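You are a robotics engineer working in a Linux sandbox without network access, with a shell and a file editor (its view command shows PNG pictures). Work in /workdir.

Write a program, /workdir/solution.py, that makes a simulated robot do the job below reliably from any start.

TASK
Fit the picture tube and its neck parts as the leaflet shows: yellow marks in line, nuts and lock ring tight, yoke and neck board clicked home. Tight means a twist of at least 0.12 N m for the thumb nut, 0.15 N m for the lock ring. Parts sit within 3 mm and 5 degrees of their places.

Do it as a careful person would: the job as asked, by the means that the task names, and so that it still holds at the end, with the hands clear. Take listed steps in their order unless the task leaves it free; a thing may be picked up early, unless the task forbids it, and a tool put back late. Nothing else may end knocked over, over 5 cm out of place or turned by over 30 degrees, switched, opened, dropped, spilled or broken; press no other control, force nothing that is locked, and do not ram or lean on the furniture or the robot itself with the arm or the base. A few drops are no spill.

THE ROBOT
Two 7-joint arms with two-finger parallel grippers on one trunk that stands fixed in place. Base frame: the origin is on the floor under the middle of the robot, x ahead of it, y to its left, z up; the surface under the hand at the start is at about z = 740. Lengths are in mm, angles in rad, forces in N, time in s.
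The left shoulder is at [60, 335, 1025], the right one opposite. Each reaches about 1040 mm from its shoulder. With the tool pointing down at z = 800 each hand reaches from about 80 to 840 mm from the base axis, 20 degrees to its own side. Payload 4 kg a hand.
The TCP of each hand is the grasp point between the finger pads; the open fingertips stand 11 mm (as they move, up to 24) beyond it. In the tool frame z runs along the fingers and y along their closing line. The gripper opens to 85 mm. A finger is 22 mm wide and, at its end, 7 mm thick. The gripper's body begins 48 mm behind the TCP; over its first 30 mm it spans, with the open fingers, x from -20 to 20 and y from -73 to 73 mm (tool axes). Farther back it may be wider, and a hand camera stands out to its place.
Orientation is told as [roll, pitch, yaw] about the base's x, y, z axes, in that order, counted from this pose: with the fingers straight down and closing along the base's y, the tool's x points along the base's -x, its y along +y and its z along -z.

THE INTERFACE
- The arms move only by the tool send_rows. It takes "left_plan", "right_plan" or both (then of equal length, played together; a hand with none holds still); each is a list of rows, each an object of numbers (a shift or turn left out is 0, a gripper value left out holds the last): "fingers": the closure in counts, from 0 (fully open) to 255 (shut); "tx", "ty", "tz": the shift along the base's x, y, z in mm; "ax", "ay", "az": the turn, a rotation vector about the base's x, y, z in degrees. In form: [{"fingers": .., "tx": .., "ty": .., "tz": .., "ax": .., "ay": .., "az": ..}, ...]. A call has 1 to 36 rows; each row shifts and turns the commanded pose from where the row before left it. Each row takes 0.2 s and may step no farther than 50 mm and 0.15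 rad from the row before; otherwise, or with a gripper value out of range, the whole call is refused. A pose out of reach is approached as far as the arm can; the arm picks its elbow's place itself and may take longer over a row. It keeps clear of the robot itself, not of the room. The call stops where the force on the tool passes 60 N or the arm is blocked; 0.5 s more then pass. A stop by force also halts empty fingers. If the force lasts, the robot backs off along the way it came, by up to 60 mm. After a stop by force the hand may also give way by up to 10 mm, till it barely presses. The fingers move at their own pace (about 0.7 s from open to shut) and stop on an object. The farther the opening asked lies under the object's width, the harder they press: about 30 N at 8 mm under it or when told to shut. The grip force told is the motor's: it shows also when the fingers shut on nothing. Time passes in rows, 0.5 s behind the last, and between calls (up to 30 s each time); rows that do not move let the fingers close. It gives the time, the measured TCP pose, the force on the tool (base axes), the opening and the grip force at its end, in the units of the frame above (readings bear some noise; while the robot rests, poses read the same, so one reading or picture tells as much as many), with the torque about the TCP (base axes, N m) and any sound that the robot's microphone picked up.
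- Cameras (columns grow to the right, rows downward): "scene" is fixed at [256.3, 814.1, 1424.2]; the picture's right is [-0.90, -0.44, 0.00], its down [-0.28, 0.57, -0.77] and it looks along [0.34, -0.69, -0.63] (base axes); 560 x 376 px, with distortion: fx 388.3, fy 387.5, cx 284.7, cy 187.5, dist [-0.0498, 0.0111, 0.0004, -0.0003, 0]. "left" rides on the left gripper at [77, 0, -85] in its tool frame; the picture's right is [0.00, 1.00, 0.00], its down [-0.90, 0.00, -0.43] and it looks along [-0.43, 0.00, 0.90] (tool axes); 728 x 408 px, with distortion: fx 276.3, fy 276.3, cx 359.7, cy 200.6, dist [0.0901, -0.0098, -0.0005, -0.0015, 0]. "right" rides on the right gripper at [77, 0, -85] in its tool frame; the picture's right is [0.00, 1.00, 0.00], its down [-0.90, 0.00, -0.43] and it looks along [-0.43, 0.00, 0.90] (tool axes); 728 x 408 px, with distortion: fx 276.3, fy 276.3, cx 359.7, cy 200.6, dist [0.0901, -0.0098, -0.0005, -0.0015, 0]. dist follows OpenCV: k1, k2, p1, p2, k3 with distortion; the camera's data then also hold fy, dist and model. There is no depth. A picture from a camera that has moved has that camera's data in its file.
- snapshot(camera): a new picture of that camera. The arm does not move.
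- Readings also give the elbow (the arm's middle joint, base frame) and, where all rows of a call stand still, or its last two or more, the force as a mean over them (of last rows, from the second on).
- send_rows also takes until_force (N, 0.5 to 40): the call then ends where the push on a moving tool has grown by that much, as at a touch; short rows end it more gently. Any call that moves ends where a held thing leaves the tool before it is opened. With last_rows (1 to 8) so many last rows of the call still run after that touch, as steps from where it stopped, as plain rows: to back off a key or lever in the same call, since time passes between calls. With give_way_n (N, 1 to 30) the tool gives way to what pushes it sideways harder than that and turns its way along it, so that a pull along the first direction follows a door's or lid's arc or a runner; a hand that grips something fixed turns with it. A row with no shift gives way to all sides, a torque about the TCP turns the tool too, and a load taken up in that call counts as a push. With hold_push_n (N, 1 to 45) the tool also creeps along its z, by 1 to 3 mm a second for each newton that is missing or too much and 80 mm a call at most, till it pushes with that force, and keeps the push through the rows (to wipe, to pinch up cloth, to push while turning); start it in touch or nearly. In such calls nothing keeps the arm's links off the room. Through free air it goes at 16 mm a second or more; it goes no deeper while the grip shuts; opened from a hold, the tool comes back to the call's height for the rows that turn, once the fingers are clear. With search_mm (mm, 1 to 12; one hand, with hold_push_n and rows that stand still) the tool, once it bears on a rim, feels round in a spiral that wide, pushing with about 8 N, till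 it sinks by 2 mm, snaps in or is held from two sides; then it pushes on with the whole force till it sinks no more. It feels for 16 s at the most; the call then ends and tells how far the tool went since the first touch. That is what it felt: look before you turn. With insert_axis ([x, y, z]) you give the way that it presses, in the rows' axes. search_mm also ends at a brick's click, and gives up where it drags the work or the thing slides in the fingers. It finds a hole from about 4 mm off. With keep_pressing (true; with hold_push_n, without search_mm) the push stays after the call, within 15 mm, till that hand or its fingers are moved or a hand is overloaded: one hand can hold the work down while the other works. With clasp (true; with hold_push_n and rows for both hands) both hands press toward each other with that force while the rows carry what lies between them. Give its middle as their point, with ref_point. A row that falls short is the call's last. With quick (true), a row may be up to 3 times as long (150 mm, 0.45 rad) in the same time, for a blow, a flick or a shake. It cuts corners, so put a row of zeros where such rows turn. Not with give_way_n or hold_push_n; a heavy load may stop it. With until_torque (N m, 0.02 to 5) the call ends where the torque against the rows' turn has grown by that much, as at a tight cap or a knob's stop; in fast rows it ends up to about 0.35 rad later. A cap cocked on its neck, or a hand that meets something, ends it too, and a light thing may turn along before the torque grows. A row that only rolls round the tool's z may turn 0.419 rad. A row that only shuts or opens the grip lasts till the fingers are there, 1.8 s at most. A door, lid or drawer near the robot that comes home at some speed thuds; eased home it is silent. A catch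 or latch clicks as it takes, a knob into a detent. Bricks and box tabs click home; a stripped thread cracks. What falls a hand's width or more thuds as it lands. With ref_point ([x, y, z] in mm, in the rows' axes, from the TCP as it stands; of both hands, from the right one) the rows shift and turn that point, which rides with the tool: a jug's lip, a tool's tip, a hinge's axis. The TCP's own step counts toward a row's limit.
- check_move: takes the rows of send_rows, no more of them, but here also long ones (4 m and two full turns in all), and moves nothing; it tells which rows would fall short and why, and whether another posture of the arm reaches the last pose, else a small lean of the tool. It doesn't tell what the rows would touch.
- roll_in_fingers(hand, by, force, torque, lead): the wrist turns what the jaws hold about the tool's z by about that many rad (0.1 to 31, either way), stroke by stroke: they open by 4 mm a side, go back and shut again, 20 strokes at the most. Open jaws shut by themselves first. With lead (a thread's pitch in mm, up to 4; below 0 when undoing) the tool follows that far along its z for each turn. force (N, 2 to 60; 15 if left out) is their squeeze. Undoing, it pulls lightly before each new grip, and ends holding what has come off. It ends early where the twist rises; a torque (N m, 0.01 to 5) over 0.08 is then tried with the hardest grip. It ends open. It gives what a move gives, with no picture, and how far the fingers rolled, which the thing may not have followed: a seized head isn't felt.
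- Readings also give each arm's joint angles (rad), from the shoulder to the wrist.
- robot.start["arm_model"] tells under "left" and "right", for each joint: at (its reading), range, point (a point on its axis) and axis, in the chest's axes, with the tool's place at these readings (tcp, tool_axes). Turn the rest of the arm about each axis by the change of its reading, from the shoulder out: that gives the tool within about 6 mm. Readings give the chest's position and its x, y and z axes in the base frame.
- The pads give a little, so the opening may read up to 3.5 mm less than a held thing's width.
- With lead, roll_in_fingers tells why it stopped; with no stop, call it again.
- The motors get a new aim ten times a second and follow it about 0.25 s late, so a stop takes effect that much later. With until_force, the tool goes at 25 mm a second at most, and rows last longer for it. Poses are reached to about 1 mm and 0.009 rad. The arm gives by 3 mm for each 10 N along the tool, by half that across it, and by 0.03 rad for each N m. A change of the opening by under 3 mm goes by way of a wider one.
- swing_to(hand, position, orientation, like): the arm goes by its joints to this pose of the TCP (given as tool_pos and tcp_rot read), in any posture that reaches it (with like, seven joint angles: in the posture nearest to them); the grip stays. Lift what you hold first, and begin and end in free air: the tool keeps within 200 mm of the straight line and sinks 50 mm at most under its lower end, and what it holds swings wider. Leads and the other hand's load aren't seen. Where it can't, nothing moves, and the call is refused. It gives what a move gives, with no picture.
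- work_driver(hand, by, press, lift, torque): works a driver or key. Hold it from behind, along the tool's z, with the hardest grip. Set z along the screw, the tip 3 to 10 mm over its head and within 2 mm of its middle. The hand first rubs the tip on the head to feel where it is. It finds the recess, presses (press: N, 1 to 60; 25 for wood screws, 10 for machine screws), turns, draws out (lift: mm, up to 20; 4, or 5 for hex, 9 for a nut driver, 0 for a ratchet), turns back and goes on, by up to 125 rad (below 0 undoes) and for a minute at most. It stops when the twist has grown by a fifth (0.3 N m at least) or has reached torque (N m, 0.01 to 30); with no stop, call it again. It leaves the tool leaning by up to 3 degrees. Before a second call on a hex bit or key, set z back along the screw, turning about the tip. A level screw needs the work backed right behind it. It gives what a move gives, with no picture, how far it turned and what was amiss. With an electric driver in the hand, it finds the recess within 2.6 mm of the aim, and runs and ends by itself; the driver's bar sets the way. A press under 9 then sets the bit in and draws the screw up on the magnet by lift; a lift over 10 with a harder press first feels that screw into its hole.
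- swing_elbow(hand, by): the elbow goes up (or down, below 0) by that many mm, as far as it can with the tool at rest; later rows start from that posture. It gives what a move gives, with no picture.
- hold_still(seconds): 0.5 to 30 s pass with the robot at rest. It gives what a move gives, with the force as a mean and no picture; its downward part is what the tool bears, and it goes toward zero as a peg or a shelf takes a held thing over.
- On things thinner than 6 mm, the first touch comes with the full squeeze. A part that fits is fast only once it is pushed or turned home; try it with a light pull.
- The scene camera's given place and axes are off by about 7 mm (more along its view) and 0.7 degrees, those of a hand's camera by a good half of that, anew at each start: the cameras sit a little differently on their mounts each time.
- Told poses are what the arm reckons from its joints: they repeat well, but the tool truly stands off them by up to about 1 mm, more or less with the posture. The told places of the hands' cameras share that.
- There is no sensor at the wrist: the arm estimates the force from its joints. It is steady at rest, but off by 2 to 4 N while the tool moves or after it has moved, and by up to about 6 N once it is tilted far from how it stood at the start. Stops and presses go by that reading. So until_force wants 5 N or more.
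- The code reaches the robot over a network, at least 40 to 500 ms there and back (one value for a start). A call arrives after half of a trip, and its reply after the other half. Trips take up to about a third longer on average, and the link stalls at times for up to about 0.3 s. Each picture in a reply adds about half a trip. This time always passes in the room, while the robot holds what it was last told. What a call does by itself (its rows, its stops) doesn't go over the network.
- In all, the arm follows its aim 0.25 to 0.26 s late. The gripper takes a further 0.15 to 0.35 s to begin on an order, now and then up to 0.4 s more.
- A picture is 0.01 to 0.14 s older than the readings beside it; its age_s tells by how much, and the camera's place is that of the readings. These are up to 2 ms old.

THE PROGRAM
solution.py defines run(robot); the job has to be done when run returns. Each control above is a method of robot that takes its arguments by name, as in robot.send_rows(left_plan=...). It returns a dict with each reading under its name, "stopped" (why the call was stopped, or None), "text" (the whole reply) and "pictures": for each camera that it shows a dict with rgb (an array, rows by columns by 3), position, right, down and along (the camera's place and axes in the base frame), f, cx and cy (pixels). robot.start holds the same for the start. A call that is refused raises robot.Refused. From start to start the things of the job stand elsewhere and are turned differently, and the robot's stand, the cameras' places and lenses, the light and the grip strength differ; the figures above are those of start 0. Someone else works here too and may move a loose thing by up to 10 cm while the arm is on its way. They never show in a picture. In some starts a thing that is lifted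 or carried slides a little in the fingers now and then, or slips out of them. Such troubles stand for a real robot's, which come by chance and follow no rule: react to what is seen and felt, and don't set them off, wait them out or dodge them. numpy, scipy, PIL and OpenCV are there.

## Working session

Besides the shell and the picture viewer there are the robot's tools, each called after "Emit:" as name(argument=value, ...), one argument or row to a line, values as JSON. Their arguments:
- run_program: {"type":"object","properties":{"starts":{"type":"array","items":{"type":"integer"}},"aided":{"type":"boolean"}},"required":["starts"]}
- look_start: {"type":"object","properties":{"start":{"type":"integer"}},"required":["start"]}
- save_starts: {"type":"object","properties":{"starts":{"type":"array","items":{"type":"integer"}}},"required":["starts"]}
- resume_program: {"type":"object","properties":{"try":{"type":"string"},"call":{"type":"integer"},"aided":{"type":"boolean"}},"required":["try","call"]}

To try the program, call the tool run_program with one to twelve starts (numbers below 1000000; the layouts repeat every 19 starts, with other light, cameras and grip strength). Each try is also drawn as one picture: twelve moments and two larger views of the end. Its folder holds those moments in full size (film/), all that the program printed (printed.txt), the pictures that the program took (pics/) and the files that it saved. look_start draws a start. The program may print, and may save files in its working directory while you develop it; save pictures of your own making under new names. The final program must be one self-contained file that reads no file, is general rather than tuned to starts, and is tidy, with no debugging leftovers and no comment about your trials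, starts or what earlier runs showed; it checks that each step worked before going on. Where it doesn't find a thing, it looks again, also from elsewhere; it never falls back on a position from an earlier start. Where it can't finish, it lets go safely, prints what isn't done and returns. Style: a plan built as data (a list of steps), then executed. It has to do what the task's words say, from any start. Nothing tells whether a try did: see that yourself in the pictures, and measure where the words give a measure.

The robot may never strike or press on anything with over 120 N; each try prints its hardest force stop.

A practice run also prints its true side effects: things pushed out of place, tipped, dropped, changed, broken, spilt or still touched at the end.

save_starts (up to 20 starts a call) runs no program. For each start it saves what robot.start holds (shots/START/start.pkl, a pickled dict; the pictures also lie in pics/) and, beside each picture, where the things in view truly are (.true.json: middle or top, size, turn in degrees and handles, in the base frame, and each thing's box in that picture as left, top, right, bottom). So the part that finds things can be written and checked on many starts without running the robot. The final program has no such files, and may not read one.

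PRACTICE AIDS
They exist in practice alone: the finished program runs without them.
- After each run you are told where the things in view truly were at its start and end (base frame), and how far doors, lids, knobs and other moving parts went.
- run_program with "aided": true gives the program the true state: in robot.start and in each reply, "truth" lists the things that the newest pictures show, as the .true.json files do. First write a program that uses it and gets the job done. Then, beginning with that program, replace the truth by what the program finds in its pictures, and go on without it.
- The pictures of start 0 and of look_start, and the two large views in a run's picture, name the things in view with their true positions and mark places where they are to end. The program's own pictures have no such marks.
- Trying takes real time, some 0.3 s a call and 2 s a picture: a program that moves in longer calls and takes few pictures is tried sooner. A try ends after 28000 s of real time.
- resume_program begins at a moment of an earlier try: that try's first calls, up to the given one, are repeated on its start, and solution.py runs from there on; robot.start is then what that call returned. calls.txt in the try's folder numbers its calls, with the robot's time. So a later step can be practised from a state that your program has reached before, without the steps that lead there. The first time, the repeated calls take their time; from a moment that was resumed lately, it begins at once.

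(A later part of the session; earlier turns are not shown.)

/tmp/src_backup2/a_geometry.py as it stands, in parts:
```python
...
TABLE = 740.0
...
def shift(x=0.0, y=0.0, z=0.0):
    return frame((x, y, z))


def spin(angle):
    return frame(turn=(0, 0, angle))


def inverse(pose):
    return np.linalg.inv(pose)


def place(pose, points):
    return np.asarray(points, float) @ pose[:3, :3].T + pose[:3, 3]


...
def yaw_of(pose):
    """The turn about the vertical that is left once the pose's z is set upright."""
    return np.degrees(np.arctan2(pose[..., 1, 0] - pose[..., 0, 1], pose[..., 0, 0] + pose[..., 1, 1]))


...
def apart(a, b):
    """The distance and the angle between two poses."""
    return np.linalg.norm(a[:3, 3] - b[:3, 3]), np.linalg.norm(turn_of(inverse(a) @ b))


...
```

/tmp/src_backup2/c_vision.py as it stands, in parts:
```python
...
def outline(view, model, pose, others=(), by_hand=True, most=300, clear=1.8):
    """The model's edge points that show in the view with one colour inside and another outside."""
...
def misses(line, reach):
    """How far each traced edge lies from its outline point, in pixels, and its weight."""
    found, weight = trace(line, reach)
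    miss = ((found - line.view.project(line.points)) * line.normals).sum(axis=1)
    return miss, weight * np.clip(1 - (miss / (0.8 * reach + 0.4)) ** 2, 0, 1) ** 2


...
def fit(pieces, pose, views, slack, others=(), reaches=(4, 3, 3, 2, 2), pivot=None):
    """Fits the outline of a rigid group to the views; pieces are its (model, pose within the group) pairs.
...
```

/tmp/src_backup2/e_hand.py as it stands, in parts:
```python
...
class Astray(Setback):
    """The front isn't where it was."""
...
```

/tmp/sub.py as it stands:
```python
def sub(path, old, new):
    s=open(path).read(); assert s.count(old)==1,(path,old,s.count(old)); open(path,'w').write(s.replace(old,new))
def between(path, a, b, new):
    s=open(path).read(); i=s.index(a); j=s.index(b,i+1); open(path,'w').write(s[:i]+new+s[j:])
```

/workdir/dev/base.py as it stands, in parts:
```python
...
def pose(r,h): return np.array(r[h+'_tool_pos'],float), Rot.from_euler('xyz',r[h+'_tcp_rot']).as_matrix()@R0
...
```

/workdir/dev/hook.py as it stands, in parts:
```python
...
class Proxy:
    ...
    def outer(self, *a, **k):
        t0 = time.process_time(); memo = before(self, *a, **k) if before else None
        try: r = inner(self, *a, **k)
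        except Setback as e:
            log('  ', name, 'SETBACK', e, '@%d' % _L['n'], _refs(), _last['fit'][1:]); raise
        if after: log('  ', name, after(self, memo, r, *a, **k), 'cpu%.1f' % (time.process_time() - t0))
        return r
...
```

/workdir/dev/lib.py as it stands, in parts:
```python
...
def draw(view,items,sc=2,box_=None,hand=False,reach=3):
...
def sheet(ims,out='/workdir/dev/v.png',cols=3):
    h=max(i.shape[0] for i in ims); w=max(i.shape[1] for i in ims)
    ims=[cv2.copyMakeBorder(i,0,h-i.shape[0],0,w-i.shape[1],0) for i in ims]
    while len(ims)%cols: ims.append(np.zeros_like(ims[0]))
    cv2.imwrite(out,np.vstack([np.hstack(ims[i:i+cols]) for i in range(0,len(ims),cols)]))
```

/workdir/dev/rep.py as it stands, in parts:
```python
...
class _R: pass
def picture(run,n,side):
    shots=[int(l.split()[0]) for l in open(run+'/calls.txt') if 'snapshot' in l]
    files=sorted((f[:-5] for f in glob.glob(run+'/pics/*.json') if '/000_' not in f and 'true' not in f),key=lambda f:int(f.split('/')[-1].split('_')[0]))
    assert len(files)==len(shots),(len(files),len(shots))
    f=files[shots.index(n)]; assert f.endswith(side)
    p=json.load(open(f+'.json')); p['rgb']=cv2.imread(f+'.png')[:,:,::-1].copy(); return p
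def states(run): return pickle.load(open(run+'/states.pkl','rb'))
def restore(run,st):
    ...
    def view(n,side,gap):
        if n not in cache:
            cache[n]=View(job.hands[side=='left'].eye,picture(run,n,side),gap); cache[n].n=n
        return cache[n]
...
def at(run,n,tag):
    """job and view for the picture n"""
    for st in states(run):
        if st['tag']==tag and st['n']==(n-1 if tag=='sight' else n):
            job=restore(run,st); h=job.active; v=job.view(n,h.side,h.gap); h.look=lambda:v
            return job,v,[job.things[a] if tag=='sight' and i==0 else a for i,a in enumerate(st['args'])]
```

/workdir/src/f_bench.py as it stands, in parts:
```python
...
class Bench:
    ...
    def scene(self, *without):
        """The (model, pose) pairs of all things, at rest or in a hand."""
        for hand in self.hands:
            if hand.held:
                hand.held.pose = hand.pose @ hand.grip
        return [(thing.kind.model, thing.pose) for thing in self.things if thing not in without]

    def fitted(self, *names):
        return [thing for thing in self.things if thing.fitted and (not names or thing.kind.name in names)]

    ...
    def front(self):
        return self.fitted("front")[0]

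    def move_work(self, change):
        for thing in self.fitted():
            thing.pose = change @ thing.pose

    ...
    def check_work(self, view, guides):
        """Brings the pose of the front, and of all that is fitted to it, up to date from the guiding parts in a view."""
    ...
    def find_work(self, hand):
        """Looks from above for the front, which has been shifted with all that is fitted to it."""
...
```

```bash
cd /workdir; awk '/STEP white ring 1/{f=1} f{print}' runs/025_start87/log.txt | cut -c1-230 | grep -v 'choose' | head -70; grep -B12 -A25 'check_seated SETBACK' runs/025_start87/log.txt | cut -c1-230
```

```text
STEP white ring 1 fit_part #447 t1143
   #448 1148.1 send_ r n16 [-196.  -195.   -98.1   -0.     0.8   84.9] f74  -> [ 430.  -255.3  861. ] [   0.1   -0.5 -128.1] F[-0.2 -1.2  0.6] T[0.29, 0.06, 0.12] g60.0/0 q[-34  50 -76 113  55  66 -14]  
   sight @449 white ring [ 430.6 -254.6  760.5] y91.7 t0.0 | err [0.6 1.4 2.5] dy-0 truetilt 0 foot 756.0 moved [1.7 0.2] 0.97(c0.98 e0.99) 0.97(c0.98 e0.99) cpu0.5
   #450 1152.2 send_ r n10 [  0.7  -3.7 -66.5   0.6  -0.   54.8] f86  -> [ 431.  -259.7  793.9] [ -0.2   0.3 -73.3] F[1.2 0.3 1. ] T[-0.19, 0.16, 0.02] g56.0/0 q[-34  66 -79 117  72  70  30]  
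   sight @451 white ring [ 430.  -255.3  757.5] y92.0 t0.0 | err [-0.   0.7 -0.5] dy-0 truetilt 0 foot 756.0 moved [3.1 0.3] 0.99(c0.99 e0.98) 0.99(c0.99 e0.98) cpu0.3
   grasp
   #452 1154.0 send_ r n1 [-0.8 -0.1 -2.4 -0.  -0.  -0. ]  -> [ 431.  -259.4  792.8] [ -0.1   0.3 -73.3] F[ 0.5 -0.3  1.2] T[-0.04, 0.14, -0.1] g56.0/0 q[-34  66 -79 117  72  70  29]  
   #453 1155.2 send_ r n1 [-0.8 -0.4 -1.3 -0.  -0.  -0. ]  -> [ 430.  -259.9  790.7] [ -0.1   0.2 -73.3] F[ 1.8 -0.2  0.6] T[-0.05, 0.22, -0.11] g56.0/0 q[-34  66 -79 117  72  69  29]  
   #454 1156.2 send_ r n1 [ 0.2  0.1  0.8 -0.  -0.  -0. ]  -> [ 429.9 -259.6  791.7] [ -0.1   0.3 -73.3] F[ 1.5 -0.4  0.8] T[0.05, 0.13, -0.13] g56.0/0 q[-34  66 -79 117  72  70  29]  
   #455 1157.7 send_ r n3 [  0.3  -0.2 -13.6  -0.   -0.    0. ] {'until_force': 8} -> [ 430.1 -260.1  778.3] [ -0.2   0.3 -73.3] F[1.2 0.2 1.7] T[-0.06, 0.17, 0.05] g56.0/0 q[-34  67 -77 118  74  69  28]  
   #456 1159.3 send_ r n1 [0 0 0 0 0 0] f160  -> [ 430.1 -260.2  778.5] [ -0.1   0.3 -73.3] F[1.3 0.4 1.5] T[-0.12, 0.21, 0.08] g40.4/22 q[-34  67 -77 118  74  69  28]  
   #457 1161.0 send_ r n4 [ 0.  0. 25. -0. -0. -0.]  -> [ 430.2 -260.1  802.9] [ -0.2   0.3 -73.4] F[ 0.2 -1.9 -0.3] T[0.13, 0.26, 0.07] g40.4/23 q[-34  64 -80 117  70  70  30]  
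   put
   #458 1163.9 send_ r n33 [ 196.7  199.8  162.9   -1.    -0.4 -199.4]  -> [ 452.7 -236.7  965.8] [ -0.2   0.1 -95.7] F[ 0.1 -0.7  0.1] T[0.11, 0.2, -0.02] g32.0/0 q[-34  48 -88  99  48  82  23] STOP stopped in row 11 (right hand)
   put SETBACK the white ring slipped from the fingers @458  (np.float64(0.9812734082397003), 267)
   seek
   #459 1169.5 send_ r n24 [   1.5    4.6   54.2   -0.4   -0.  -160. ] f0  -> [ 454.9 -232.5 1019.2] [  0.    0.  104.2] F[ 0.3 -0.8  1.1] T[0.01, 0.09, 0.06] g84.8/0 q[ -20   21  -47   93   16   73 -106]  
   #461 1175.9 send_ r n25 [ -0.7   0.4   0.8   0.   -0.  180.1] f0  -> [ 455.2 -232.6 1019.6] [  0.1  -0.2 -75.7] F[ 1.1  0.1 -0.5] T[-0.04, 0.08, 0.06] g84.8/0 q[-34  48 -95  92  48  92  43]  
   #463 1180.1 send_ r n11 [   5.5    1.9 -167.1    0.2    0.   -50. ] f74  -> [ 460.3 -230.8  852.2] [  -0.2    0.  -125.7] F[ 0.5 -0.9  0.2] T[0.01, 0.1, 0.14] g60.0/0 q[-28  51 -70 108  54  64 -10]  
   sight @464 white ring [ 460.9 -231.4  747.9] y85.1 t0.0 | err [-0.1 -0.4 -2.1] dy0 truetilt 0 foot 748.0 moved [2.7 0. ] 0.81(c0.87 e0.88) 0.81(c0.87 e0.87) 0.80(c0.86 e0.86) 0.81(c0.86 e0.88) cpu1.4
   #465 1184.8 send_ r n9 [  0.3  -5.  -70.3  -0.   -0.2  45.8] f86  -> [ 460.  -235.3  781.7] [  0.    0.3 -79.8] F[ 0.7 -1.1 -0.2] T[0.11, 0.14, 0.09] g56.0/0 q[-28  63 -72 111  69  65  26]  
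   sight @466 white ring [ 461.4 -230.9  749.4] y84.9 t0.0 | err [ 0.4  0.1 -0.6] dy-0 truetilt 0 foot 748.0 moved [1.6 0.2] 0.80(c0.87 e0.84) 0.81(c0.87 e0.86) 0.81(c0.87 e0.85) 0.82(c0.87 e0.89) cpu1.5
   grasp
   #467 1187.7 send_ r n1 [ 1.  -0.1  1.6 -0.  -0.  -0. ]  -> [ 461.8 -236.2  783.2] [  0.1   0.4 -79.9] F[ 1.2 -0.9 -1. ] T[-0.05, 0.25, -0.03] g56.0/0 q[-28  63 -72 111  69  65  26]  
   #468 1188.9 send_ r n1 [-0.8  0.8  0.1 -0.   0.  -0. ]  -> [ 461.5 -235.1  783.3] [  0.1   0.3 -79.8] F[ 1.8 -1.5 -1. ] T[0.07, 0.26, 0.0] g56.0/0 q[-28  63 -72 111  69  65  26]  
   #469 1190.5 send_ r n3 [ -0.5  -0.3 -12.2  -0.    0.   -0. ] {'until_force': 8} -> [ 461.  -235.5  778.7] [  0.    0.3 -79.8] F[ 0.6 -1.   1.5] T[0.03, 0.17, 0.04] g56.0/0 q[-28  63 -71 111  69  64  26] STOP stopped in row 3 (r
   #470 1191.6 send_ r n1 [ 0.   0.   1.5 -0.  -0.  -0. ]  -> [ 460.8 -235.5  779.6] [  0.1   0.3 -79.9] F[ 0.2 -0.8  0.3] T[-0.08, 0.1, -0.07] g56.0/0 q[-28  63 -71 111  69  64  26]  
   #471 1192.6 send_ r n1 [ 0.2  0.1  3.7 -0.   0.  -0. ]  -> [ 460.7 -235.1  783.3] [  0.2   0.3 -79.9] F[-0.1 -0.8  0.1] T[0.11, 0.11, -0.22] g56.0/0 q[-28  63 -71 111  69  64  26]  
   grasp SETBACK the fingers met something beside the white ring @471  (np.float64(1.0), 269)
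   #472 1194.8 send_ r n6 [  0.7   4.2  68.1  -0.3   0.2 -25.8] f74  -> [ 461.  -230.   851.6] [  -0.2   -0.1 -105.8] F[ 0.4 -0.2 -0.1] T[-0.04, 0.08, -0.16] g60.0/0 q[-28  53 -73 107  56  67   8]  
   sight @473 white ring [ 461.4 -231.   749.2] y84.9 t0.0 | err [ 0.4  0.  -0.8] dy-0 truetilt 0 foot 748.0 moved [0.2 0. ] 0.82(c0.88 e0.86) 0.80(c0.86 e0.86) 0.81(c0.88 e0.85) 0.82(c0.87 e0.87) cpu1.6
   #474 1199.8 send_ r n10 [  0.   -5.4 -68.4   0.2  -0.2  55.8] f86  -> [ 461. -236.  783.] [ -0.1  -0.2 -49.9] F[ 1.1 -1.2  0.5] T[0.11, 0.27, -0.05] g56.0/0 q[-29  67 -76 111  72  70  54]  
   sight @475 white ring [ 461.6 -230.9  749.6] y85.2 t0.0 | err [ 0.6  0.1 -0.4] dy0 truetilt 0 foot 748.0 moved [0.4 0.2] 0.81(c0.87 e0.87) 0.81(c0.87 e0.86) 0.81(c0.87 e0.86) 0.81(c0.86 e0.88) cpu1.5
   grasp
   #476 1203.0 send_ r n1 [0.1 0.7 0.6 0.  0.  0. ]  -> [ 462.  -234.9  783.5] [ -0.1  -0.2 -49.9] F[ 1.3 -1.4  0.4] T[0.26, 0.26, 0.02] g56.0/0 q[-28  67 -76 111  72  70  54]  
   #477 1204.1 send_ r n1 [-0.9 -0.4  0.1  0.   0.  -0. ]  -> [ 460.6 -236.1  783.4] [ -0.1  -0.2 -49.9] F[ 1.1 -1.4  0. ] T[0.23, 0.25, 0.09] g56.0/0 q[-29  67 -76 111  72  70  54]  
   #478 1205.1 send_ r n1 [ 0.5  0.8  0.2  0.   0.  -0. ]  -> [ 461.1 -234.5  784.5] [ -0.1  -0.2 -49.9] F[ 0.3 -1.1  0.4] T[0.2, 0.1, -0.01] g56.0/0 q[-28  67 -76 111  72  70  54]  
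   #479 1206.7 send_ r n3 [  0.   -0.8 -13.2   0.    0.   -0. ] {'until_force': 8} -> [ 462.5 -235.7  778.6] [ -0.2  -0.2 -49.9] F[0.8 0.2 0.9] T[-0.01, 0.37, 0.12] g56.0/0 q[-28  67 -75 111  73  69  54] STOP stopped in row 3 (rig
   #480 1207.8 send_ r n1 [ 0.   0.   1.5  0.   0.  -0. ]  -> [ 461.6 -235.8  779.6] [ -0.1  -0.2 -49.9] F[ 1.3 -0.5 -0.1] T[-0.05, 0.53, 0.06] g56.0/0 q[-28  67 -76 111  72  69  54]  
   #481 1208.8 send_ r n1 [-0.5  0.5  4.   0.   0.  -0. ]  -> [ 460.6 -234.6  784.3] [ -0.1  -0.2 -49.9] F[ 1.5 -0.4 -0.3] T[0.07, 0.35, -0.08] g56.0/0 q[-28  67 -76 111  72  70  54]  
   grasp SETBACK the fingers met something beside the white ring @481  (np.float64(0.9963768115942029), 276)
   #482 1214.0 send_ r n20 [  29.4 -119.4   76.9    0.3   -0.1 -132.8] f74  -> [ 489.5 -353.8  860.8] [  0.   0. 177.] F[ 0.5 -0.3  0.1] T[0.01, 0.19, 0.1] g60.0/0 q[-39  44 -58 104  44  58 -40]  
   sight @483 white ring [ 489.7 -354.   757.5] y-87.9 t0.0 | err [-0.3 -0.  -0.5] dy0 truetilt 0 foot 756.0 moved [1.7 0.2] 0.98(c0.98 e1.00) 0.99(c0.99 e1.00) cpu0.5
   #484 1217.8 send_ r n8 [  0.1   4.2 -69.3   0.   -0.  -39.9] f86  -> [ 489.4 -348.9  791.7] [  0.1   0.  137.2] F[ 1.2 -1.9  0.2] T[0.11, 0.12, 0.04] g56.0/0 q[-30  45 -42 108  43  44 -79]  
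   sight @485 white ring [ 490.1 -354.   757.4] y-87.7 t0.0 | err [ 0.1 -0.  -0.6] dy0 truetilt 0 foot 756.0 moved [0.3 0.2] 0.99(c1.00 e1.00) 0.99(c1.00 e1.00) cpu0.3
   grasp
   #486 1219.6 send_ r n1 [ 0.5 -0.6 -0.3  0.  -0.   0. ]  -> [ 489.6 -350.2  791.1] [  0.1   0.  137.2] F[ 1.1 -1.2  0.9] T[0.05, 0.17, 0.08] g56.0/0 q[-30  45 -42 108  43  44 -79]  
   #487 1221.1 send_ r n3 [  0.3   0.7 -13.2   0.   -0.   -0. ] {'until_force': 8} -> [ 490.6 -349.3  777.8] [  0.1   0.  137.2] F[ 1.4 -2.2  1.1] T[0.24, 0.21, 0.15] g56.0/0 q[-29  47 -40 108  44  42 -80]  
   #488 1222.5 send_ r n1 [0 0 0 0 0 0] f160  -> [ 490.7 -349.4  778.3] [  0.1   0.1 137.2] F[ 1.5 -2.6  1.3] T[0.34, 0.27, 0.12] g40.4/22 q[-29  47 -40 108  44  42 -80]  
   #489 1224.2 send_ r n4 [ 0.  0. 25.  0.  0. -0.]  -> [ 490.2 -349.9  803.5] [  0.1   0.1 137.2] F[ 0.1 -0.9 -1.8] T[0.07, 0.09, 0.06] g40.4/22 q[-30  44 -42 107  41  45 -77]  
   put
   #490 1228.5 send_ r n17 [136.9 288.8 162.2  -0.1   0.  -19.7]  -> [627.1 -60.4 964.9] [  0.2   0.3 117.8] F[ 1.3 -1.3  0.2] T[0.05, 0.12, 0.02] g40.4/23 q[  12   54  -40   45   31   89 -102]  
   check_held @491 white ring [625.6 -64.  944.1] y-107.3 t0.3 | err [0.6 0.  0.1] dy1 truetilt 0 foot 942.0 change [0.  0.3 0.1] [ 0.3  0.3 -0.1] 0.65(c0.77 e0.70) 0.54(c0.67 e0.60) 0.54(c0.69 e0.56) 0.60(c0.78 e0.54) cpu0.3
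   check_work @491 tube [626.6 -60.5 838.4] y112.4 t0.0 | err [-0.4  0.5 -0.6] dy-1 truetilt 0 foot 746.0 change [-0.2  0.3 -0.2] [ 0.  -0.  -0.2] e0.77 n283 cpu0.1
   #492 1232.0 send_ r n8 [ -0.3  -0.7 -36.3   0.   -0.   -0. ] {'until_force': 7} -> [627.1 -60.8 929. ] [  0.2   0.1 117.3] F[ 0.8 -1.6  0.2] T[0.19, 0.19, 0.0] g40.4/22 q[  12   55  -39   50   31   83 -103]  
   check_held @493 white ring [625.5 -63.8 907.9] y-108.2 t1.0 | err [ 0.5  1.2 -1.1] dy-0 truetilt 0 foot 906.0 change [ 0.1  0.5 -0.2] [ 0.4  0.3 -0.5] 0.72(c0.79 e0.82) 0.62(c0.71 e0.74) 0.56(c0.69 e0.62) 0.67(c0.77 e0.74) cpu0
   check_work @493 tube [626.8 -60.3 838.6] y112.5 t0.1 | err [-0.2  0.7 -0.4] dy-0 truetilt 0 foot 746.0 change [0.3 0.2 0.2] [-0.1  0.   0.2] e0.80 n284 cpu0.1
   #494 1233.8 send_ r n1 [-0.3 -0.3  0.1 -0.8 -0.6  0.8]  -> [626.1 -61.2 928.6] [ -0.2   1.  118.1] F[ 0.8 -0.8  0.5] T[0.05, 0.17, 0.07] g40.4/22 q[  12   54  -39   52   32   83 -103]  
   #495 1234.9 send_ r n1 [ 0.7 -0.   0.5  0.   0.  -0. ]  -> [626.9 -61.2 928.9] [ -0.2   1.  118.1] F[ 0.5 -0.9  0. ] T[0.06, 0.19, -0.02] g40.4/23 q[  12   54  -39   51   32   83 -103]  
   #496 1238.2 send_ r n11 [  0.    0.  -40.3   0.    0.    0. ] {'until_force': 6} -> [626.9 -60.9 892.8] [  0.    1.1 118.1] F[ 1.  -1.4  2.3] T[0.16, 0.37, 0.12] g40.4/22 q[  11   56  -39   55   33   79 -105] STOP stopped in ro
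   #497 1239.6 send_ r n1 [0 0 0 0 0 0] f86  -> [626.9 -60.9 892.7] [  0.    1.1 118.1] F[ 1.1 -1.3  1.4] T[0.19, 0.4, 0.13] g56.0/0 q[  11   56  -39   55   33   79 -105]  
   #498 1241.1 send_ r n3 [ 0.   0.  72.3  0.   0.   0. ]  -> [626.6 -61.1 965. ] [  0.    1.1 118.1] F[ 0.5 -0.8 -1.5] T[0.03, 0.12, 0.08] g56.0/0 q[  13   53  -39   46   31   88 -102]  
   check_work @499 tube [626.6 -60.6 838.4] y112.5 t0.1 | err [-0.4  0.4 -0.6] dy-0 truetilt 0 foot 746.0 change [-0.2 -0.2 -0.2] [0. 0. 0.] e0.78 n294 cpu0.1
   check_seated @499 white ring [625.3 -64.7 872.4] y-107.5 t0.1 | err [-0.7  0.3  0.4] dy1 truetilt 0 foot 870.0 0.97(c0.98 e0.96) 0.75(c0.85 e0.77) 0.78(c0.85 e0.83) off [ 0.8 11.2] turned -0.4 cpu0.3
STEP white ring 2 fit_part #499 t1241
   #500 1248.2 send_ r n27 [-165.  -169.8 -113.4    0.2    2.   176.1] f74  -> [ 461.5 -230.9  851.2] [  0.1  -0.1 -65.8] F[-0.3 -1.1  0.7] T[0.07, -0.07, 0.0] g60.0/0 q[-30  60 -82 108  63  74  43]  
   sight @501 white ring [ 461.5 -230.9  749.6] y85.1 t0.0 | err [ 0.5  0.1 -0.4] dy0 truetilt 0 foot 748.0 moved [0.1 0.1] 0.80(c0.87 e0.84) 0.81(c0.86 e0.88) 0.81(c0.86 e0.88) 0.80(c0.87 e0.85) cpu1.5
   #502 1252.9 send_ r n8 [ -0.4  -4.4 -67.6   0.1   0.1 -44.1] f86  -> [ 460.  -235.9  784.1] [   0.     0.1 -109.4] F[ 0.1  0.6 -0.1] T[-0.1, 0.05, 0.08] g56.0/0 q[-27  59 -67 111  66  60  -1]  
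   sight @503 white ring [ 461.3 -231.2  748.8] y85.0 t0.0 | err [ 0.3 -0.2 -1.2] dy-0 truetilt 0 foot 748.0 moved [0.9 0.1] 0.80(c0.87 e0.85) 0.82(c0.87 e0.88) 0.80(c0.86 e0.86) 0.82(c0.88 e0.88) cpu1.5
   grasp
   check_work @164 front [616.  -40.9 759.2] y112.9 t0.2 | err [-1.  -0.9 -0.8] dy-0 truetilt 0 foot 740.0 change [ 0.  -0.1  0. ] [ 0.  -0.   0.1] e0.95 n110 cpu0.1
   #165 344.9 send_ l n2 [ -2.1   1.    7.2 -11.5  -5.7  -0.2]  -> [ 594.6 -155.4  826.9] [ -1.1  23.8 112.2] F[-0.4  0.1 -0.6] T[-0.09, -0.02, -0.13] g15.6/28 q[ 23  58 -32  67  25  40  15]  
   #166 346.1 send_ l n1 [ 0.9 -0.4 -1.   0.   0.   0. ]  -> [ 596.  -156.1  824.8] [ -1.   23.7 112.3] F[-0.3 -0.3 -0.8] T[-0.04, 0.0, -0.13] g15.6/28 q[ 23  59 -32  66  25  40  15]  
   #167 347.1 send_ l n1 [-0.5  0.3  1.1  0.   0.   0. ]  -> [ 595.6 -155.5  826.2] [ -1.1  23.8 112.3] F[-0.9 -0.3 -0.4] T[-0.03, -0.1, -0.1] g15.6/28 q[ 23  58 -32  66  25  40  15]  
   #168 348.9 send_ l n5 [  0.    0.  -18.4   0.    0.    0. ] {'until_force': 6} -> [ 595.5 -156.4  811.2] [ -1.1  24.  112.2] F[-1.3 -0.7  4.5] T[-0.01, -0.13, -0.07] g14.8/28 q[ 23  60 -32  67  25  38  15]  
   #169 350.7 send_ l n1 [0 0 0 0 0 0] f154  -> [ 595.6 -156.5  811.3] [ -1.1  24.1 112.2] F[-0.8 -0.6 -0.3] T[-0.07, -0.13, -0.11] g34.0/0 q[ 23  60 -32  67  25  38  15]  
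   #170 352.0 send_ l n2 [ 0.  0. 28.  0.  0.  0.]  -> [ 594.8 -155.1  835.1] [ -1.1  24.  112.2] F[-0.9 -0.4 -0.3] T[0.01, -0.13, 0.01] g34.0/0 q[ 23  58 -32  66  25  40  15]  
   check_work @171 front [615.6 -40.6 759.4] y112.9 t0.1 | err [-1.4 -0.6 -0.6] dy-0 truetilt 0 foot 740.0 change [-0.3  0.2  0.2] [-0.  -0.1 -0. ] e1.00 n59 cpu0.1
   #172 355.5 send_ l n9 [-48.3  40.1  55.5  17.9  18.5  43.4]  -> [ 546.3 -115.3  891. ] [  0.   -0.2 157.2] F[ 1.  -0.5 -0.2] T[-0.08, 0.17, 0.06] g34.0/0 q[ 37  58 -18  43  16  81 -26]  
   check_work @173 front [616.  -40.4 758.9] y112.9 t0.2 | err [-1.  -0.4 -1.1] dy-0 truetilt 0 foot 740.0 change [ 0.3  0.1 -0.4] [-0.2  0.  -0. ] e0.98 n180 cpu0.1
   #174 358.3 send_ l n6 [  0.5   0.6  -0.5  -0.2  -0.2 -40.1]  -> [ 547.4 -115.3  890.4] [  0.1   0.3 116.7] F[-0.2  0.   0.6] T[-0.2, -0.13, -0.07] g34.0/0 q[ 34  59 -25  44  21  81  12]  
   check_work @175 front [615.9 -40.7 758.9] y112.9 t0.1 | err [-1.1 -0.7 -1.1] dy-0 truetilt 0 foot 740.0 change [-0.1 -0.2 -0. ] [ 0.1 -0.   0. ] e0.98 n123 cpu0.1
   check_seated SETBACK the nut doesn't sit in its place @175 0.15(c0.30 e0.00) (np.float64(0.0), 53)
   seek
   #176 363.8 send_ l n19 [-77.4 615.3 189.6   0.3  -0.  -24.7]  -> [ 469.9  500.3 1080.4] [ 0.   0.1 92.3] F[ 0.1  0.2 -0.6] T[-0.13, 0.05, 0.02] g34.0/0 q[-43  21 -30  77  10  85 101]  
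   #177 369.7 send_ r n24 [ 127.5  338.7  -59.4    0.2    0.1 -160.9] f0  -> [ 598.  -161.9 1019.4] [  0.1  -0.1 107.5] F[ 0.4  0.  -0.3] T[-0.06, 0.11, 0.02] g85.2/0 q[ 24  37  15  60  -9  85 -84]  
   #179 376.0 send_ r n25 [ -0.4  -0.3   0.6   0.2  -0.3 180.1] f0  -> [ 597.9 -161.9 1019.2] [  0.   -0.1 -72.5] F[ 0.3 -0.7  0. ] T[-0.07, 0.2, -0.02] g85.2/0 q[  6  39 -25  59  16  85  81]  
   choose right direct=True lean 55 heading 81>120 strain 0.39 0.00 cpu0.2
   #181 383.7 send_ r n23 [  24.5  -55.2 -155.3    0.1   -0.1 -135.8] f74  -> [ 623.3 -217.2  864.8] [ -0.2   0.  151.5] F[ 1.1 -0.1  1. ] T[-0.09, 0.33, -0.09] g60.0/0 q[ 14  45   5  74  -4  62 -37]  
   sight @182 nut [ 622.  -217.3  754.7] y110.7 t90.0 | err [-0.   0.7 -0.3] dy0 truetilt 90 foot 745.0 moved [1.2 0.9] 0.54(c0.75 e0.44) 0.53(c0.76 e0.39) 0.55(c0.71 e0.54) 0.54(c0.71 e0.53) cpu0.9
   choose right direct=False lean 125 heading 116>112 strain 0.00 0.00 cpu0.8
   #183 388.8 send_ r n10 [  3.6 -13.1 -65.8  28.3  23.8 -38.3] f154  -> [ 626.  -229.7  799.6] [ -0.1 -35.2 110.9] F[0.2 1.4 1.2] T[-0.27, 0.03, 0.1] g33.2/0 q[ -6  62  -1  62 -32  76 -50]  
   sight @184 nut [ 623.2 -218.4  757.9] y114.1 t104.4 | err [ 1.2 -0.4  2.9] dy0 truetilt 90 foot 745.0 moved [ 5.7 14.8] 0.70(c0.90 e0.55) 0.76(c0.86 e0.78) 0.55(c0.74 e0.47) 0.50(c0.71 e0.40) cpu1.1
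   choose right direct=False lean 125 heading 113>112 strain 0.00 0.00 cpu0.9
   #185 393.8 send_ r n4 [  0.7   3.6   4.  -13.5  -5.5   3.2] f154  -> [ 626.6 -226.2  803.1] [  0.  -20.3 114. ] F[ 0.7 -0.3  1.1] T[-0.14, 0.0, -0.09] g33.2/0 q[  3  55   5  68 -25  68 -54]  
   sight @186 nut [ 622.6 -217.3  757.4] y113.3 t106.4 | err [0.6 0.7 2.4] dy0 truetilt 90 foot 745.0 moved [1.3 2.1] 0.66(c0.88 e0.49) 0.57(c0.80 e0.41) 0.56(c0.83 e0.36) 0.47(c0.74 e0.27) cpu1.2
   grasp
   #187 396.5 send_ r n1 [-0.9  1.8  0.2 -1.5 -0.7 -0.7]  -> [ 626.1 -225.1  803.4] [  0.  -18.8 113.5] F[0.  1.1 0.8] T[-0.17, -0.11, 0.1] g33.2/0 q[  4  54   6  69 -24  66 -55]  
   #188 398.3 send_ r n5 [ -0.4   0.7 -23.1  -0.   -0.   -0. ] {'until_force': 8} -> [ 625.  -224.3  779.9] [  0.  -18.9 113.5] F[-0.1  0.   2. ] T[-0.26, 0.08, 0.16] g33.2/0 q[  4  56   5  70 -24  64 -54]  
   #189 399.8 send_ r n1 [0 0 0 0 0 0] f255  -> [ 624.9 -224.3  779.9] [  0.  -18.8 113.5] F[0.  0.1 1.7] T[-0.19, 0.04, 0.06] g14.8/28 q[  4  56   5  70 -24  64 -54]  
   #190 401.4 send_ r n4 [ 0.  0. 25. -0. -0. -0.]  -> [ 624.7 -224.6  805. ] [  0.  -18.8 113.5] F[ 0.2  0.3 -0.1] T[0.02, 0.09, -0.03] g14.8/28 q[  4  54   6  69 -24  66 -55]  
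   set_down
   #191 404.3 send_ r n10 [-213.   108.   -12.3   14.7    7.4    6.6]  -> [ 411.3 -116.1  792. ] [  0.  -34.9 120. ] F[-0.1  0.2  1.8] T[-0.19, -0.15, 0.0] g14.8/28 q[  2  45  -8 107 -37  48 -39]  
   #192 407.2 send_ r n10 [  0.    0.  -28.2  -0.   -0.    0. ] {'until_force': 6} -> [ 412.1 -116.4  769.9] [  0.  -35.1 120. ] F[0.3 0.4 2.4] T[-0.16, -0.14, -0.04] g14.8/28 q[  2  48  -8 107 -38  46 -37] STOP stopped in row 10 
   #193 408.7 send_ r n1 [0 0 0 0 0 0] f154  -> [ 412.3 -116.5  770.1] [  0. -35. 120.] F[0.3 0.7 2.5] T[-0.22, -0.15, -0.03] g33.5/0 q[  2  48  -8 107 -38  46 -37]  
   #194 409.9 send_ r n1 [ 0.  0. 24. -0. -0.  0.]  -> [ 411.6 -117.2  794.5] [  0. -35. 120.] F[ 0.8  0.2 -0.1] T[0.14, 0.17, -0.06] g33.5/0 q[  2  45  -8 107 -37  49 -39]  
   choose right direct=True lean 55 heading 243>300 strain 0.23 0.64 cpu0.2
   #195 415.1 send_ r n21 [ -6.2  12.3  64.  -10.5 -51.6 125.1] f74  -> [ 406.2 -105.3  858.1] [  -0.2   -0.2 -106.7] F[-0.7 -0.7  1.3] T[0.08, -0.01, -0.06] g60.8/0 q[ 17  30 -23 108  16  45  25]  
```

```bash
cd /workdir; cat dev/lib.py | head -60; cat > /tmp/v1.py <<'E'
exec(open('/workdir/dev/rep.py').read())
ims=[picture('runs/025_start87',n,'right')['rgb'] for n in (460,464,466,475)]
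im=np.vstack([np.hstack(ims[:2]),np.hstack(ims[2:])])
cv2.imwrite('dev/v.png',im[:,:,::-1])
E
python3 /tmp/v1.py
```

```text
import pickle,glob,json,sys,time,numpy as np
np.set_printoptions(suppress=True,precision=2,linewidth=200)
for _f in sorted(glob.glob('/workdir/src/[a-z]_*.py')): exec(compile(open(_f).read(),_f,'exec'))
def draw(view,items,sc=2,box_=None,hand=False,reach=3):
    im=np.clip(view.image/view.eye.grey*140,0,255).astype(np.uint8)[:,:,::-1]
    if box_ is None and items:
        q=np.concatenate([view.project(place(p,m.corners)) for m,p in items]); lo=np.clip(q.min(0)-12,0,[700,380]).astype(int); hi=np.clip(q.max(0)+12,lo+20,[728,408]).astype(int); box_=[*lo,*hi]
    if box_ is None: box_=[0,0,728,408]
    im=im[box_[1]:box_[3],box_[0]:box_[2]]
    if sc>20: sc=sc/max(im.shape[:2])
    im=cv2.resize(im,None,fx=sc,fy=sc,interpolation=cv2.INTER_CUBIC)
    f=lambda q:tuple(np.round(((q-box_[:2])+.5)*sc-.5).astype(int))
    for m,p in items:
        l=outline(view,m,p,by_hand=not hand); q,w=trace(l,reach)
        for a,b,c in zip(view.project(l.points),q,w): cv2.circle(im,f(a),1,(0,255,0) if c>0 and np.linalg.norm(a-b)<1 else (0,255,255) if c>0 else (255,0,255),-1)
    return im
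def sheet(ims,out='/workdir/dev/v.png',cols=3):
    h=max(i.shape[0] for i in ims); w=max(i.shape[1] for i in ims)
    ims=[cv2.copyMakeBorder(i,0,h-i.shape[0],0,w-i.shape[1],0) for i in ims]
    while len(ims)%cols: ims.append(np.zeros_like(ims[0]))
    cv2.imwrite(out,np.vstack([np.hstack(ims[i:i+cols]) for i in range(0,len(ims),cols)]))
```

View /workdir/dev/v.png

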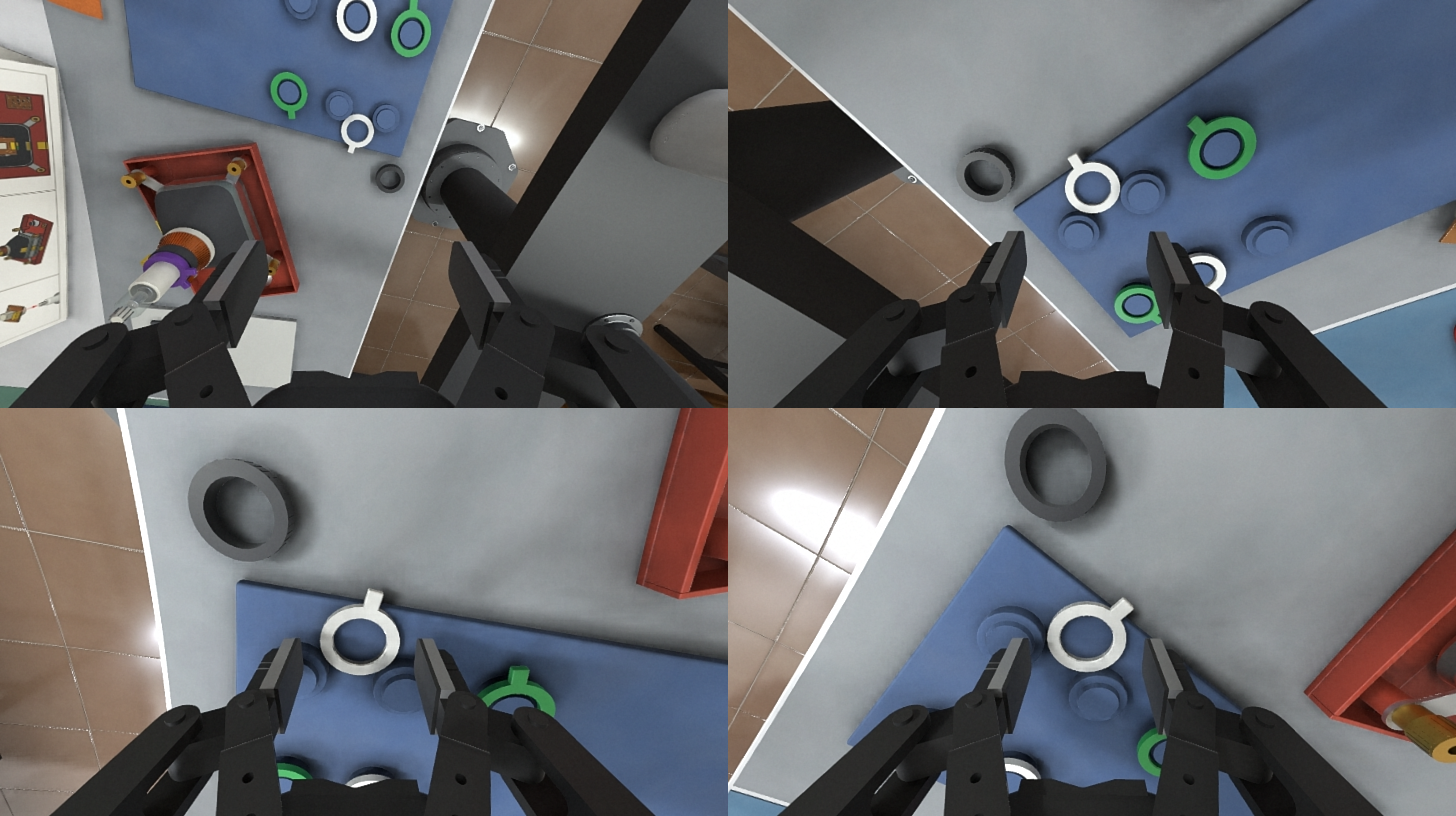

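```bash
cd /workdir; for f in runs/0{12,13,14,15,16,17,18,19,20,21,22,25}_*/log.txt; do [ -f $f ] && grep -A14 'SETBACK.*slipped' $f | grep -E 'slipped|sight' | awk -v f=$f '/slipped/{s=$0;p=1;next} p{print f, substr(s,1,70), "=>", substr($0,1,130); p=0}'; done
```

```text
runs/019_start20/log.txt    put SETBACK the nut slipped from the fingers @102  (np.float64(0.94 =>    sight @104 nut [505.  173.7 749. ] y-0.0 t0.0 | err [-1.   0.7  0. ] dy0 truetilt 0 foot 740.0 moved [0.3 0. ] 0.91(c0.92 e0.98
runs/021_start32/log.txt    grasp SETBACK the white ring slipped from the fingers @366  (np.flo =>    sight @372 white ring [ 479.  -199.9  750.9] y-95.2 t15.5 | err [ 0.   1.1 -6.1] dy-0 truetilt 21 foot 746.0 moved [5.  8.3] 0.
runs/021_start41/log.txt    put SETBACK the purple ring slipped from the fingers @303  (np.floa =>    sight @307 purple ring [ 600.6 -304.5  758.6] y-100.2 t0.0 | err [ 1.6 -0.5  0.6] dy-0 truetilt 0 foot 756.0 moved [0.9 0.1] 0.
runs/025_start81/log.txt    grasp SETBACK the green ring slipped from the fingers @411  (np.flo =>    sight @417 green ring [ 382.1 -348.2  757.5] y-78.2 t0.0 | err [ 0.1  1.8 -0.5] dy-0 truetilt 0 foot 756.0 moved [2.7 0.3] 0.77
runs/025_start87/log.txt    put SETBACK the white ring slipped from the fingers @458  (np.float =>    sight @464 white ring [ 460.9 -231.4  747.9] y85.1 t0.0 | err [-0.1 -0.4 -2.1] dy0 truetilt 0 foot 748.0 moved [2.7 0. ] 0.81(c
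```

```bash
cd /workdir; cat > /tmp/v2.py <<'E'
exec(open('/workdir/dev/rep.py').read())
ims=[]
for run,n in (('runs/025_start91',459),('runs/025_start91',440)):
    job,v,a=at(run,n,'work')
    g=job.fitted(*a[1])
    ims.append(draw(v,[(t.kind.model,t.pose) for t in g],sc=800))
    for t in g:
        l=outline(v,t.kind.model,t.pose,job.scene(t)); m,w=misses(l,2); ok=(w>0)&(abs(m)<1.2)
        import collections
        c=collections.Counter(zip(l.inner,l.outer)); d=collections.Counter(zip(l.inner[ok],l.outer[ok]))
        print(n,t.kind.name,{(str(k[0]),str(k[1])):(d[k],c[k]) for k in c})
sheet(ims,cols=2)
E
python3 /tmp/v2.py
```

```text
459 tube {('metal', ''): (43, 111), ('glass', 'metal'): (2, 43), ('black', 'glass'): (1, 43), ('black', 'metal'): (6, 6), ('black', ''): (8, 8), ('ivory', 'clear'): (9, 12)}
459 yoke {('ivory', ''): (38, 45), ('copper', 'ivory'): (21, 22), ('black', 'copper'): (17, 37), ('ivory', 'black'): (0, 33)}
440 tube {('glass', 'metal'): (1, 4), ('black', ''): (40, 40), ('black', 'glass'): (1, 42), ('black', 'metal'): (3, 3), ('ivory', 'clear'): (17, 18), ('metal', ''): (64, 67)}
440 yoke {('black', 'copper'): (14, 31), ('ivory', 'black'): (0, 16), ('yellow', ''): (14, 18)}
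```

View /workdir/dev/v.png

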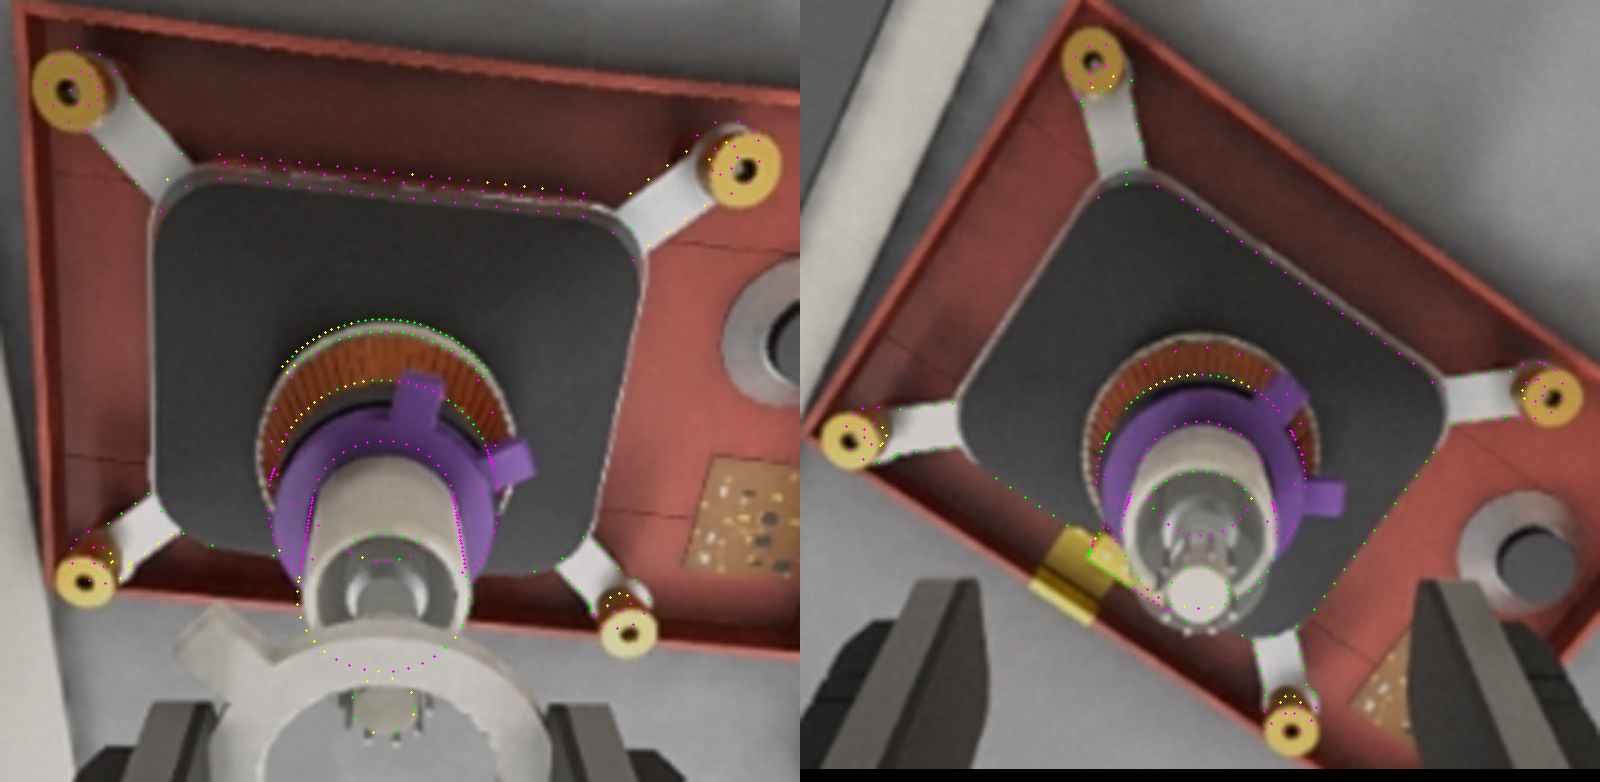

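```bash
cd /workdir; cat > dev/tw.py <<'E'
exec(open('/workdir/dev/rep.py').read())
rng=np.random.default_rng(0); out=[]
for run in sys.argv[1:]:
    sts=[s for s in states(run) if s['tag']=='work']
    for st in sts[::2]:
        job=restore(run,st); h=job.active; v=job.view(st['args'][0],h.side,h.gap); guides=job.fitted(*st['args'][1])
        def go(reaches):
            job.move_work(shift(*job.front.pose[:2, 3], TABLE) @ spin(yaw_of(job.front.pose)) @ inverse(job.front.pose))
            return fit([(t.kind.model, t.pose) for t in guides], np.eye(4), [v], (5, 5, 0.5, 0.25, 0.25, 3), job.scene(*guides), reaches, shift(*guides[0].middle))
        s0=go((4,3,2,2)); job.move_work(s0.pose); true=guides[0].pose.copy(); out.append((0,s0.edges,s0.count,0,np.linalg.norm(place(s0.pose,guides[0].middle)-guides[0].middle),len(guides)))
        for d in (3,6,12,30,70):
            a=rng.uniform(0,6.28); ch=shift(d*np.cos(a),d*np.sin(a))@shift(*true[:3,3])@spin(rng.normal()*d/10)@shift(*-true[:3,3])
            job.move_work(ch@true@inverse(guides[0].pose))
            s=go((4,3,2,2)); out.append((d,s.edges,s.count,apart(s.pose@guides[0].pose,true)[0],np.linalg.norm(place(s.pose,guides[0].middle)-guides[0].middle),len(guides)))
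np.save('/tmp/tw.npy',np.array(out))
o=np.array(out); bad=o[o[:,3]>1.5]; good=o[o[:,0]==0]
print('good',np.percentile(good[:,1],[0,1,5,50]),'moved',np.percentile(good[:,4],[50,95,100]))
print('bad',len(bad),np.percentile(bad[:,1],[50,90,95,99,100]))
print(bad[np.argsort(-bad[:,1])][:25])
E
python3 dev/tw.py runs/025_start91 runs/025_start80 runs/025_start81 runs/025_start87
```

```text
good [0.49 0.5  0.58 0.8 ] moved [0.71 1.76 2.02]
bad 383 [0.08 0.51 0.65 0.84 0.95]
[[  3.     0.95 100.     2.74   1.11   1.  ]
 [  6.     0.91 101.     3.81   2.3    1.  ]
 [  3.     0.89 117.     2.85   1.08   1.  ]
 [  6.     0.85  96.     6.     0.14   1.  ]
 [  6.     0.84 146.     2.71   4.37   1.  ]
 [  3.     0.77 149.     2.77   0.57   1.  ]
 [  6.     0.74 170.     7.83   3.23   1.  ]
 [  3.     0.73 147.     2.87   1.58   1.  ]
 [  3.     0.73  96.     2.84   1.12   1.  ]
 [  3.     0.72 199.     2.85   2.31   1.  ]
 [  6.     0.71 164.     7.04   2.5    1.  ]
 [ 12.     0.71 191.     9.95   2.16   1.  ]
 [  6.     0.7  184.     6.84   1.03   1.  ]
 [  3.     0.7  173.     2.79   0.83   1.  ]
 [ 12.     0.68 118.    11.43   1.33   1.  ]
 [ 12.     0.68 121.    13.81   1.63   1.  ]
 [  6.     0.67  43.     7.9    2.14   1.  ]
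 [  3.     0.67 155.     2.79   1.36   1.  ]
 [  6.     0.66 265.     4.28   1.71   1.  ]
 [ 12.     0.65 188.    11.91   3.46   1.  ]
 [  6.     0.62 194.     4.23   2.38   1.  ]
 [ 12.     0.62 205.    11.46   1.97   1.  ]
 [  3.     0.62 117.     3.11   1.03   1.  ]
 [  6.     0.61 109.     6.74   1.79   1.  ]
 [  6.     0.61 104.     5.71   2.41   1.  ]]
```

```bash
cd /workdir; cat > /tmp/e2.py <<'E'
exec(open('/tmp/sub.py').read())
between('src/f_bench.py', '    def check_work(self, view, guides):', '    def find_work(self, hand):', '''    def check_work(self, view, guides):
        """Brings the pose of the front, and of all that is fitted to it, up to date from the guiding parts in a view."""
        self.move_work(shift(*self.front.pose[:2, 3], TABLE) @ spin(yaw_of(self.front.pose)) @ inverse(self.front.pose))
        for parts in (self.fitted(*guides), [self.front]):
            def seen_from(start, *reaches):
                return fit([(part.kind.model, part.pose) for part in parts], start, [view], (5, 5, 0.5, 0.25, 0.25, 3),
                           self.scene(*parts), reaches, shift(*parts[0].middle))

            seen = seen_from(np.eye(4), 4, 3, 2, 2)
            for offset in ((0, 0), (8, 0), (-8, 0), (0, 8), (0, -8)) if seen.edges < 0.97 else ():
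                wide = seen_from(shift(*offset), 10, 8, 6, 4, 3, 2, 2)
                seen = wide if wide.edges > seen.edges + 0.04 and wide.count > 0.8 * seen.count else seen
            if seen.edges > 0.55 and seen.edges * seen.count > 22:
                self.move_work(seen.pose)
                return
        raise Astray("the front isn't where it was")

''')
E
python3 /tmp/e2.py
cat > dev/tw.py <<'E'
exec(open('/workdir/dev/rep.py').read())
rng=np.random.default_rng(0); out=[]
for run in sys.argv[1:]:
    sts=[s for s in states(run) if s['tag']=='work']
    for st in sts[::2]:
        job=restore(run,st); h=job.active; v=job.view(st['args'][0],h.side,h.gap); g=job.fitted(*st['args'][1])[0]; p0=g.pose.copy()
        t0=time.process_time()
        try: job.check_work(v,st['args'][1])
        except Astray: print('astray',run,st['n']); continue
        true=g.pose.copy(); out.append((0,apart(true,p0)[0],time.process_time()-t0,st['n']))
        for d in (3,6,12,30,70):
            a=rng.uniform(0,6.28); ch=shift(d*np.cos(a),d*np.sin(a))@shift(*true[:3,3])@spin(rng.normal()*d/10)@shift(*-true[:3,3])
            job.move_work(ch@true@inverse(g.pose))
            try: job.check_work(v,st['args'][1]); e=apart(g.pose,true)[0]
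            except Astray: e=-1
            out.append((d,e,0,st['n']))
o=np.array(out)
print('undisturbed: moved',np.percentile(o[o[:,0]==0,1],[50,95,100]),'cpu',np.percentile(o[o[:,0]==0,2],[50,100]))
for d in (3,6,12,30,70):
    e=o[o[:,0]==d,1]; print(d,'right',((e>=0)&(e<1.5)).sum(),'astray',(e<0).sum(),'wrong',np.sort(e[e>=1.5]).round(1))
E
timeout 560 python3 dev/tw.py runs/025_start91 runs/025_start87
```

```text
undisturbed: moved [0.49 2.06 3.29] cpu [0.56 1.86]
3 right 41 astray 1 wrong [1.8]
6 right 41 astray 0 wrong [2.1 8.6]
12 right 24 astray 8 wrong [ 1.9  1.9  5.2  7.2  7.7  9.9  9.9 10.4 11.2 12.5 12.9]
30 right 0 astray 43 wrong []
70 right 0 astray 43 wrong []
```

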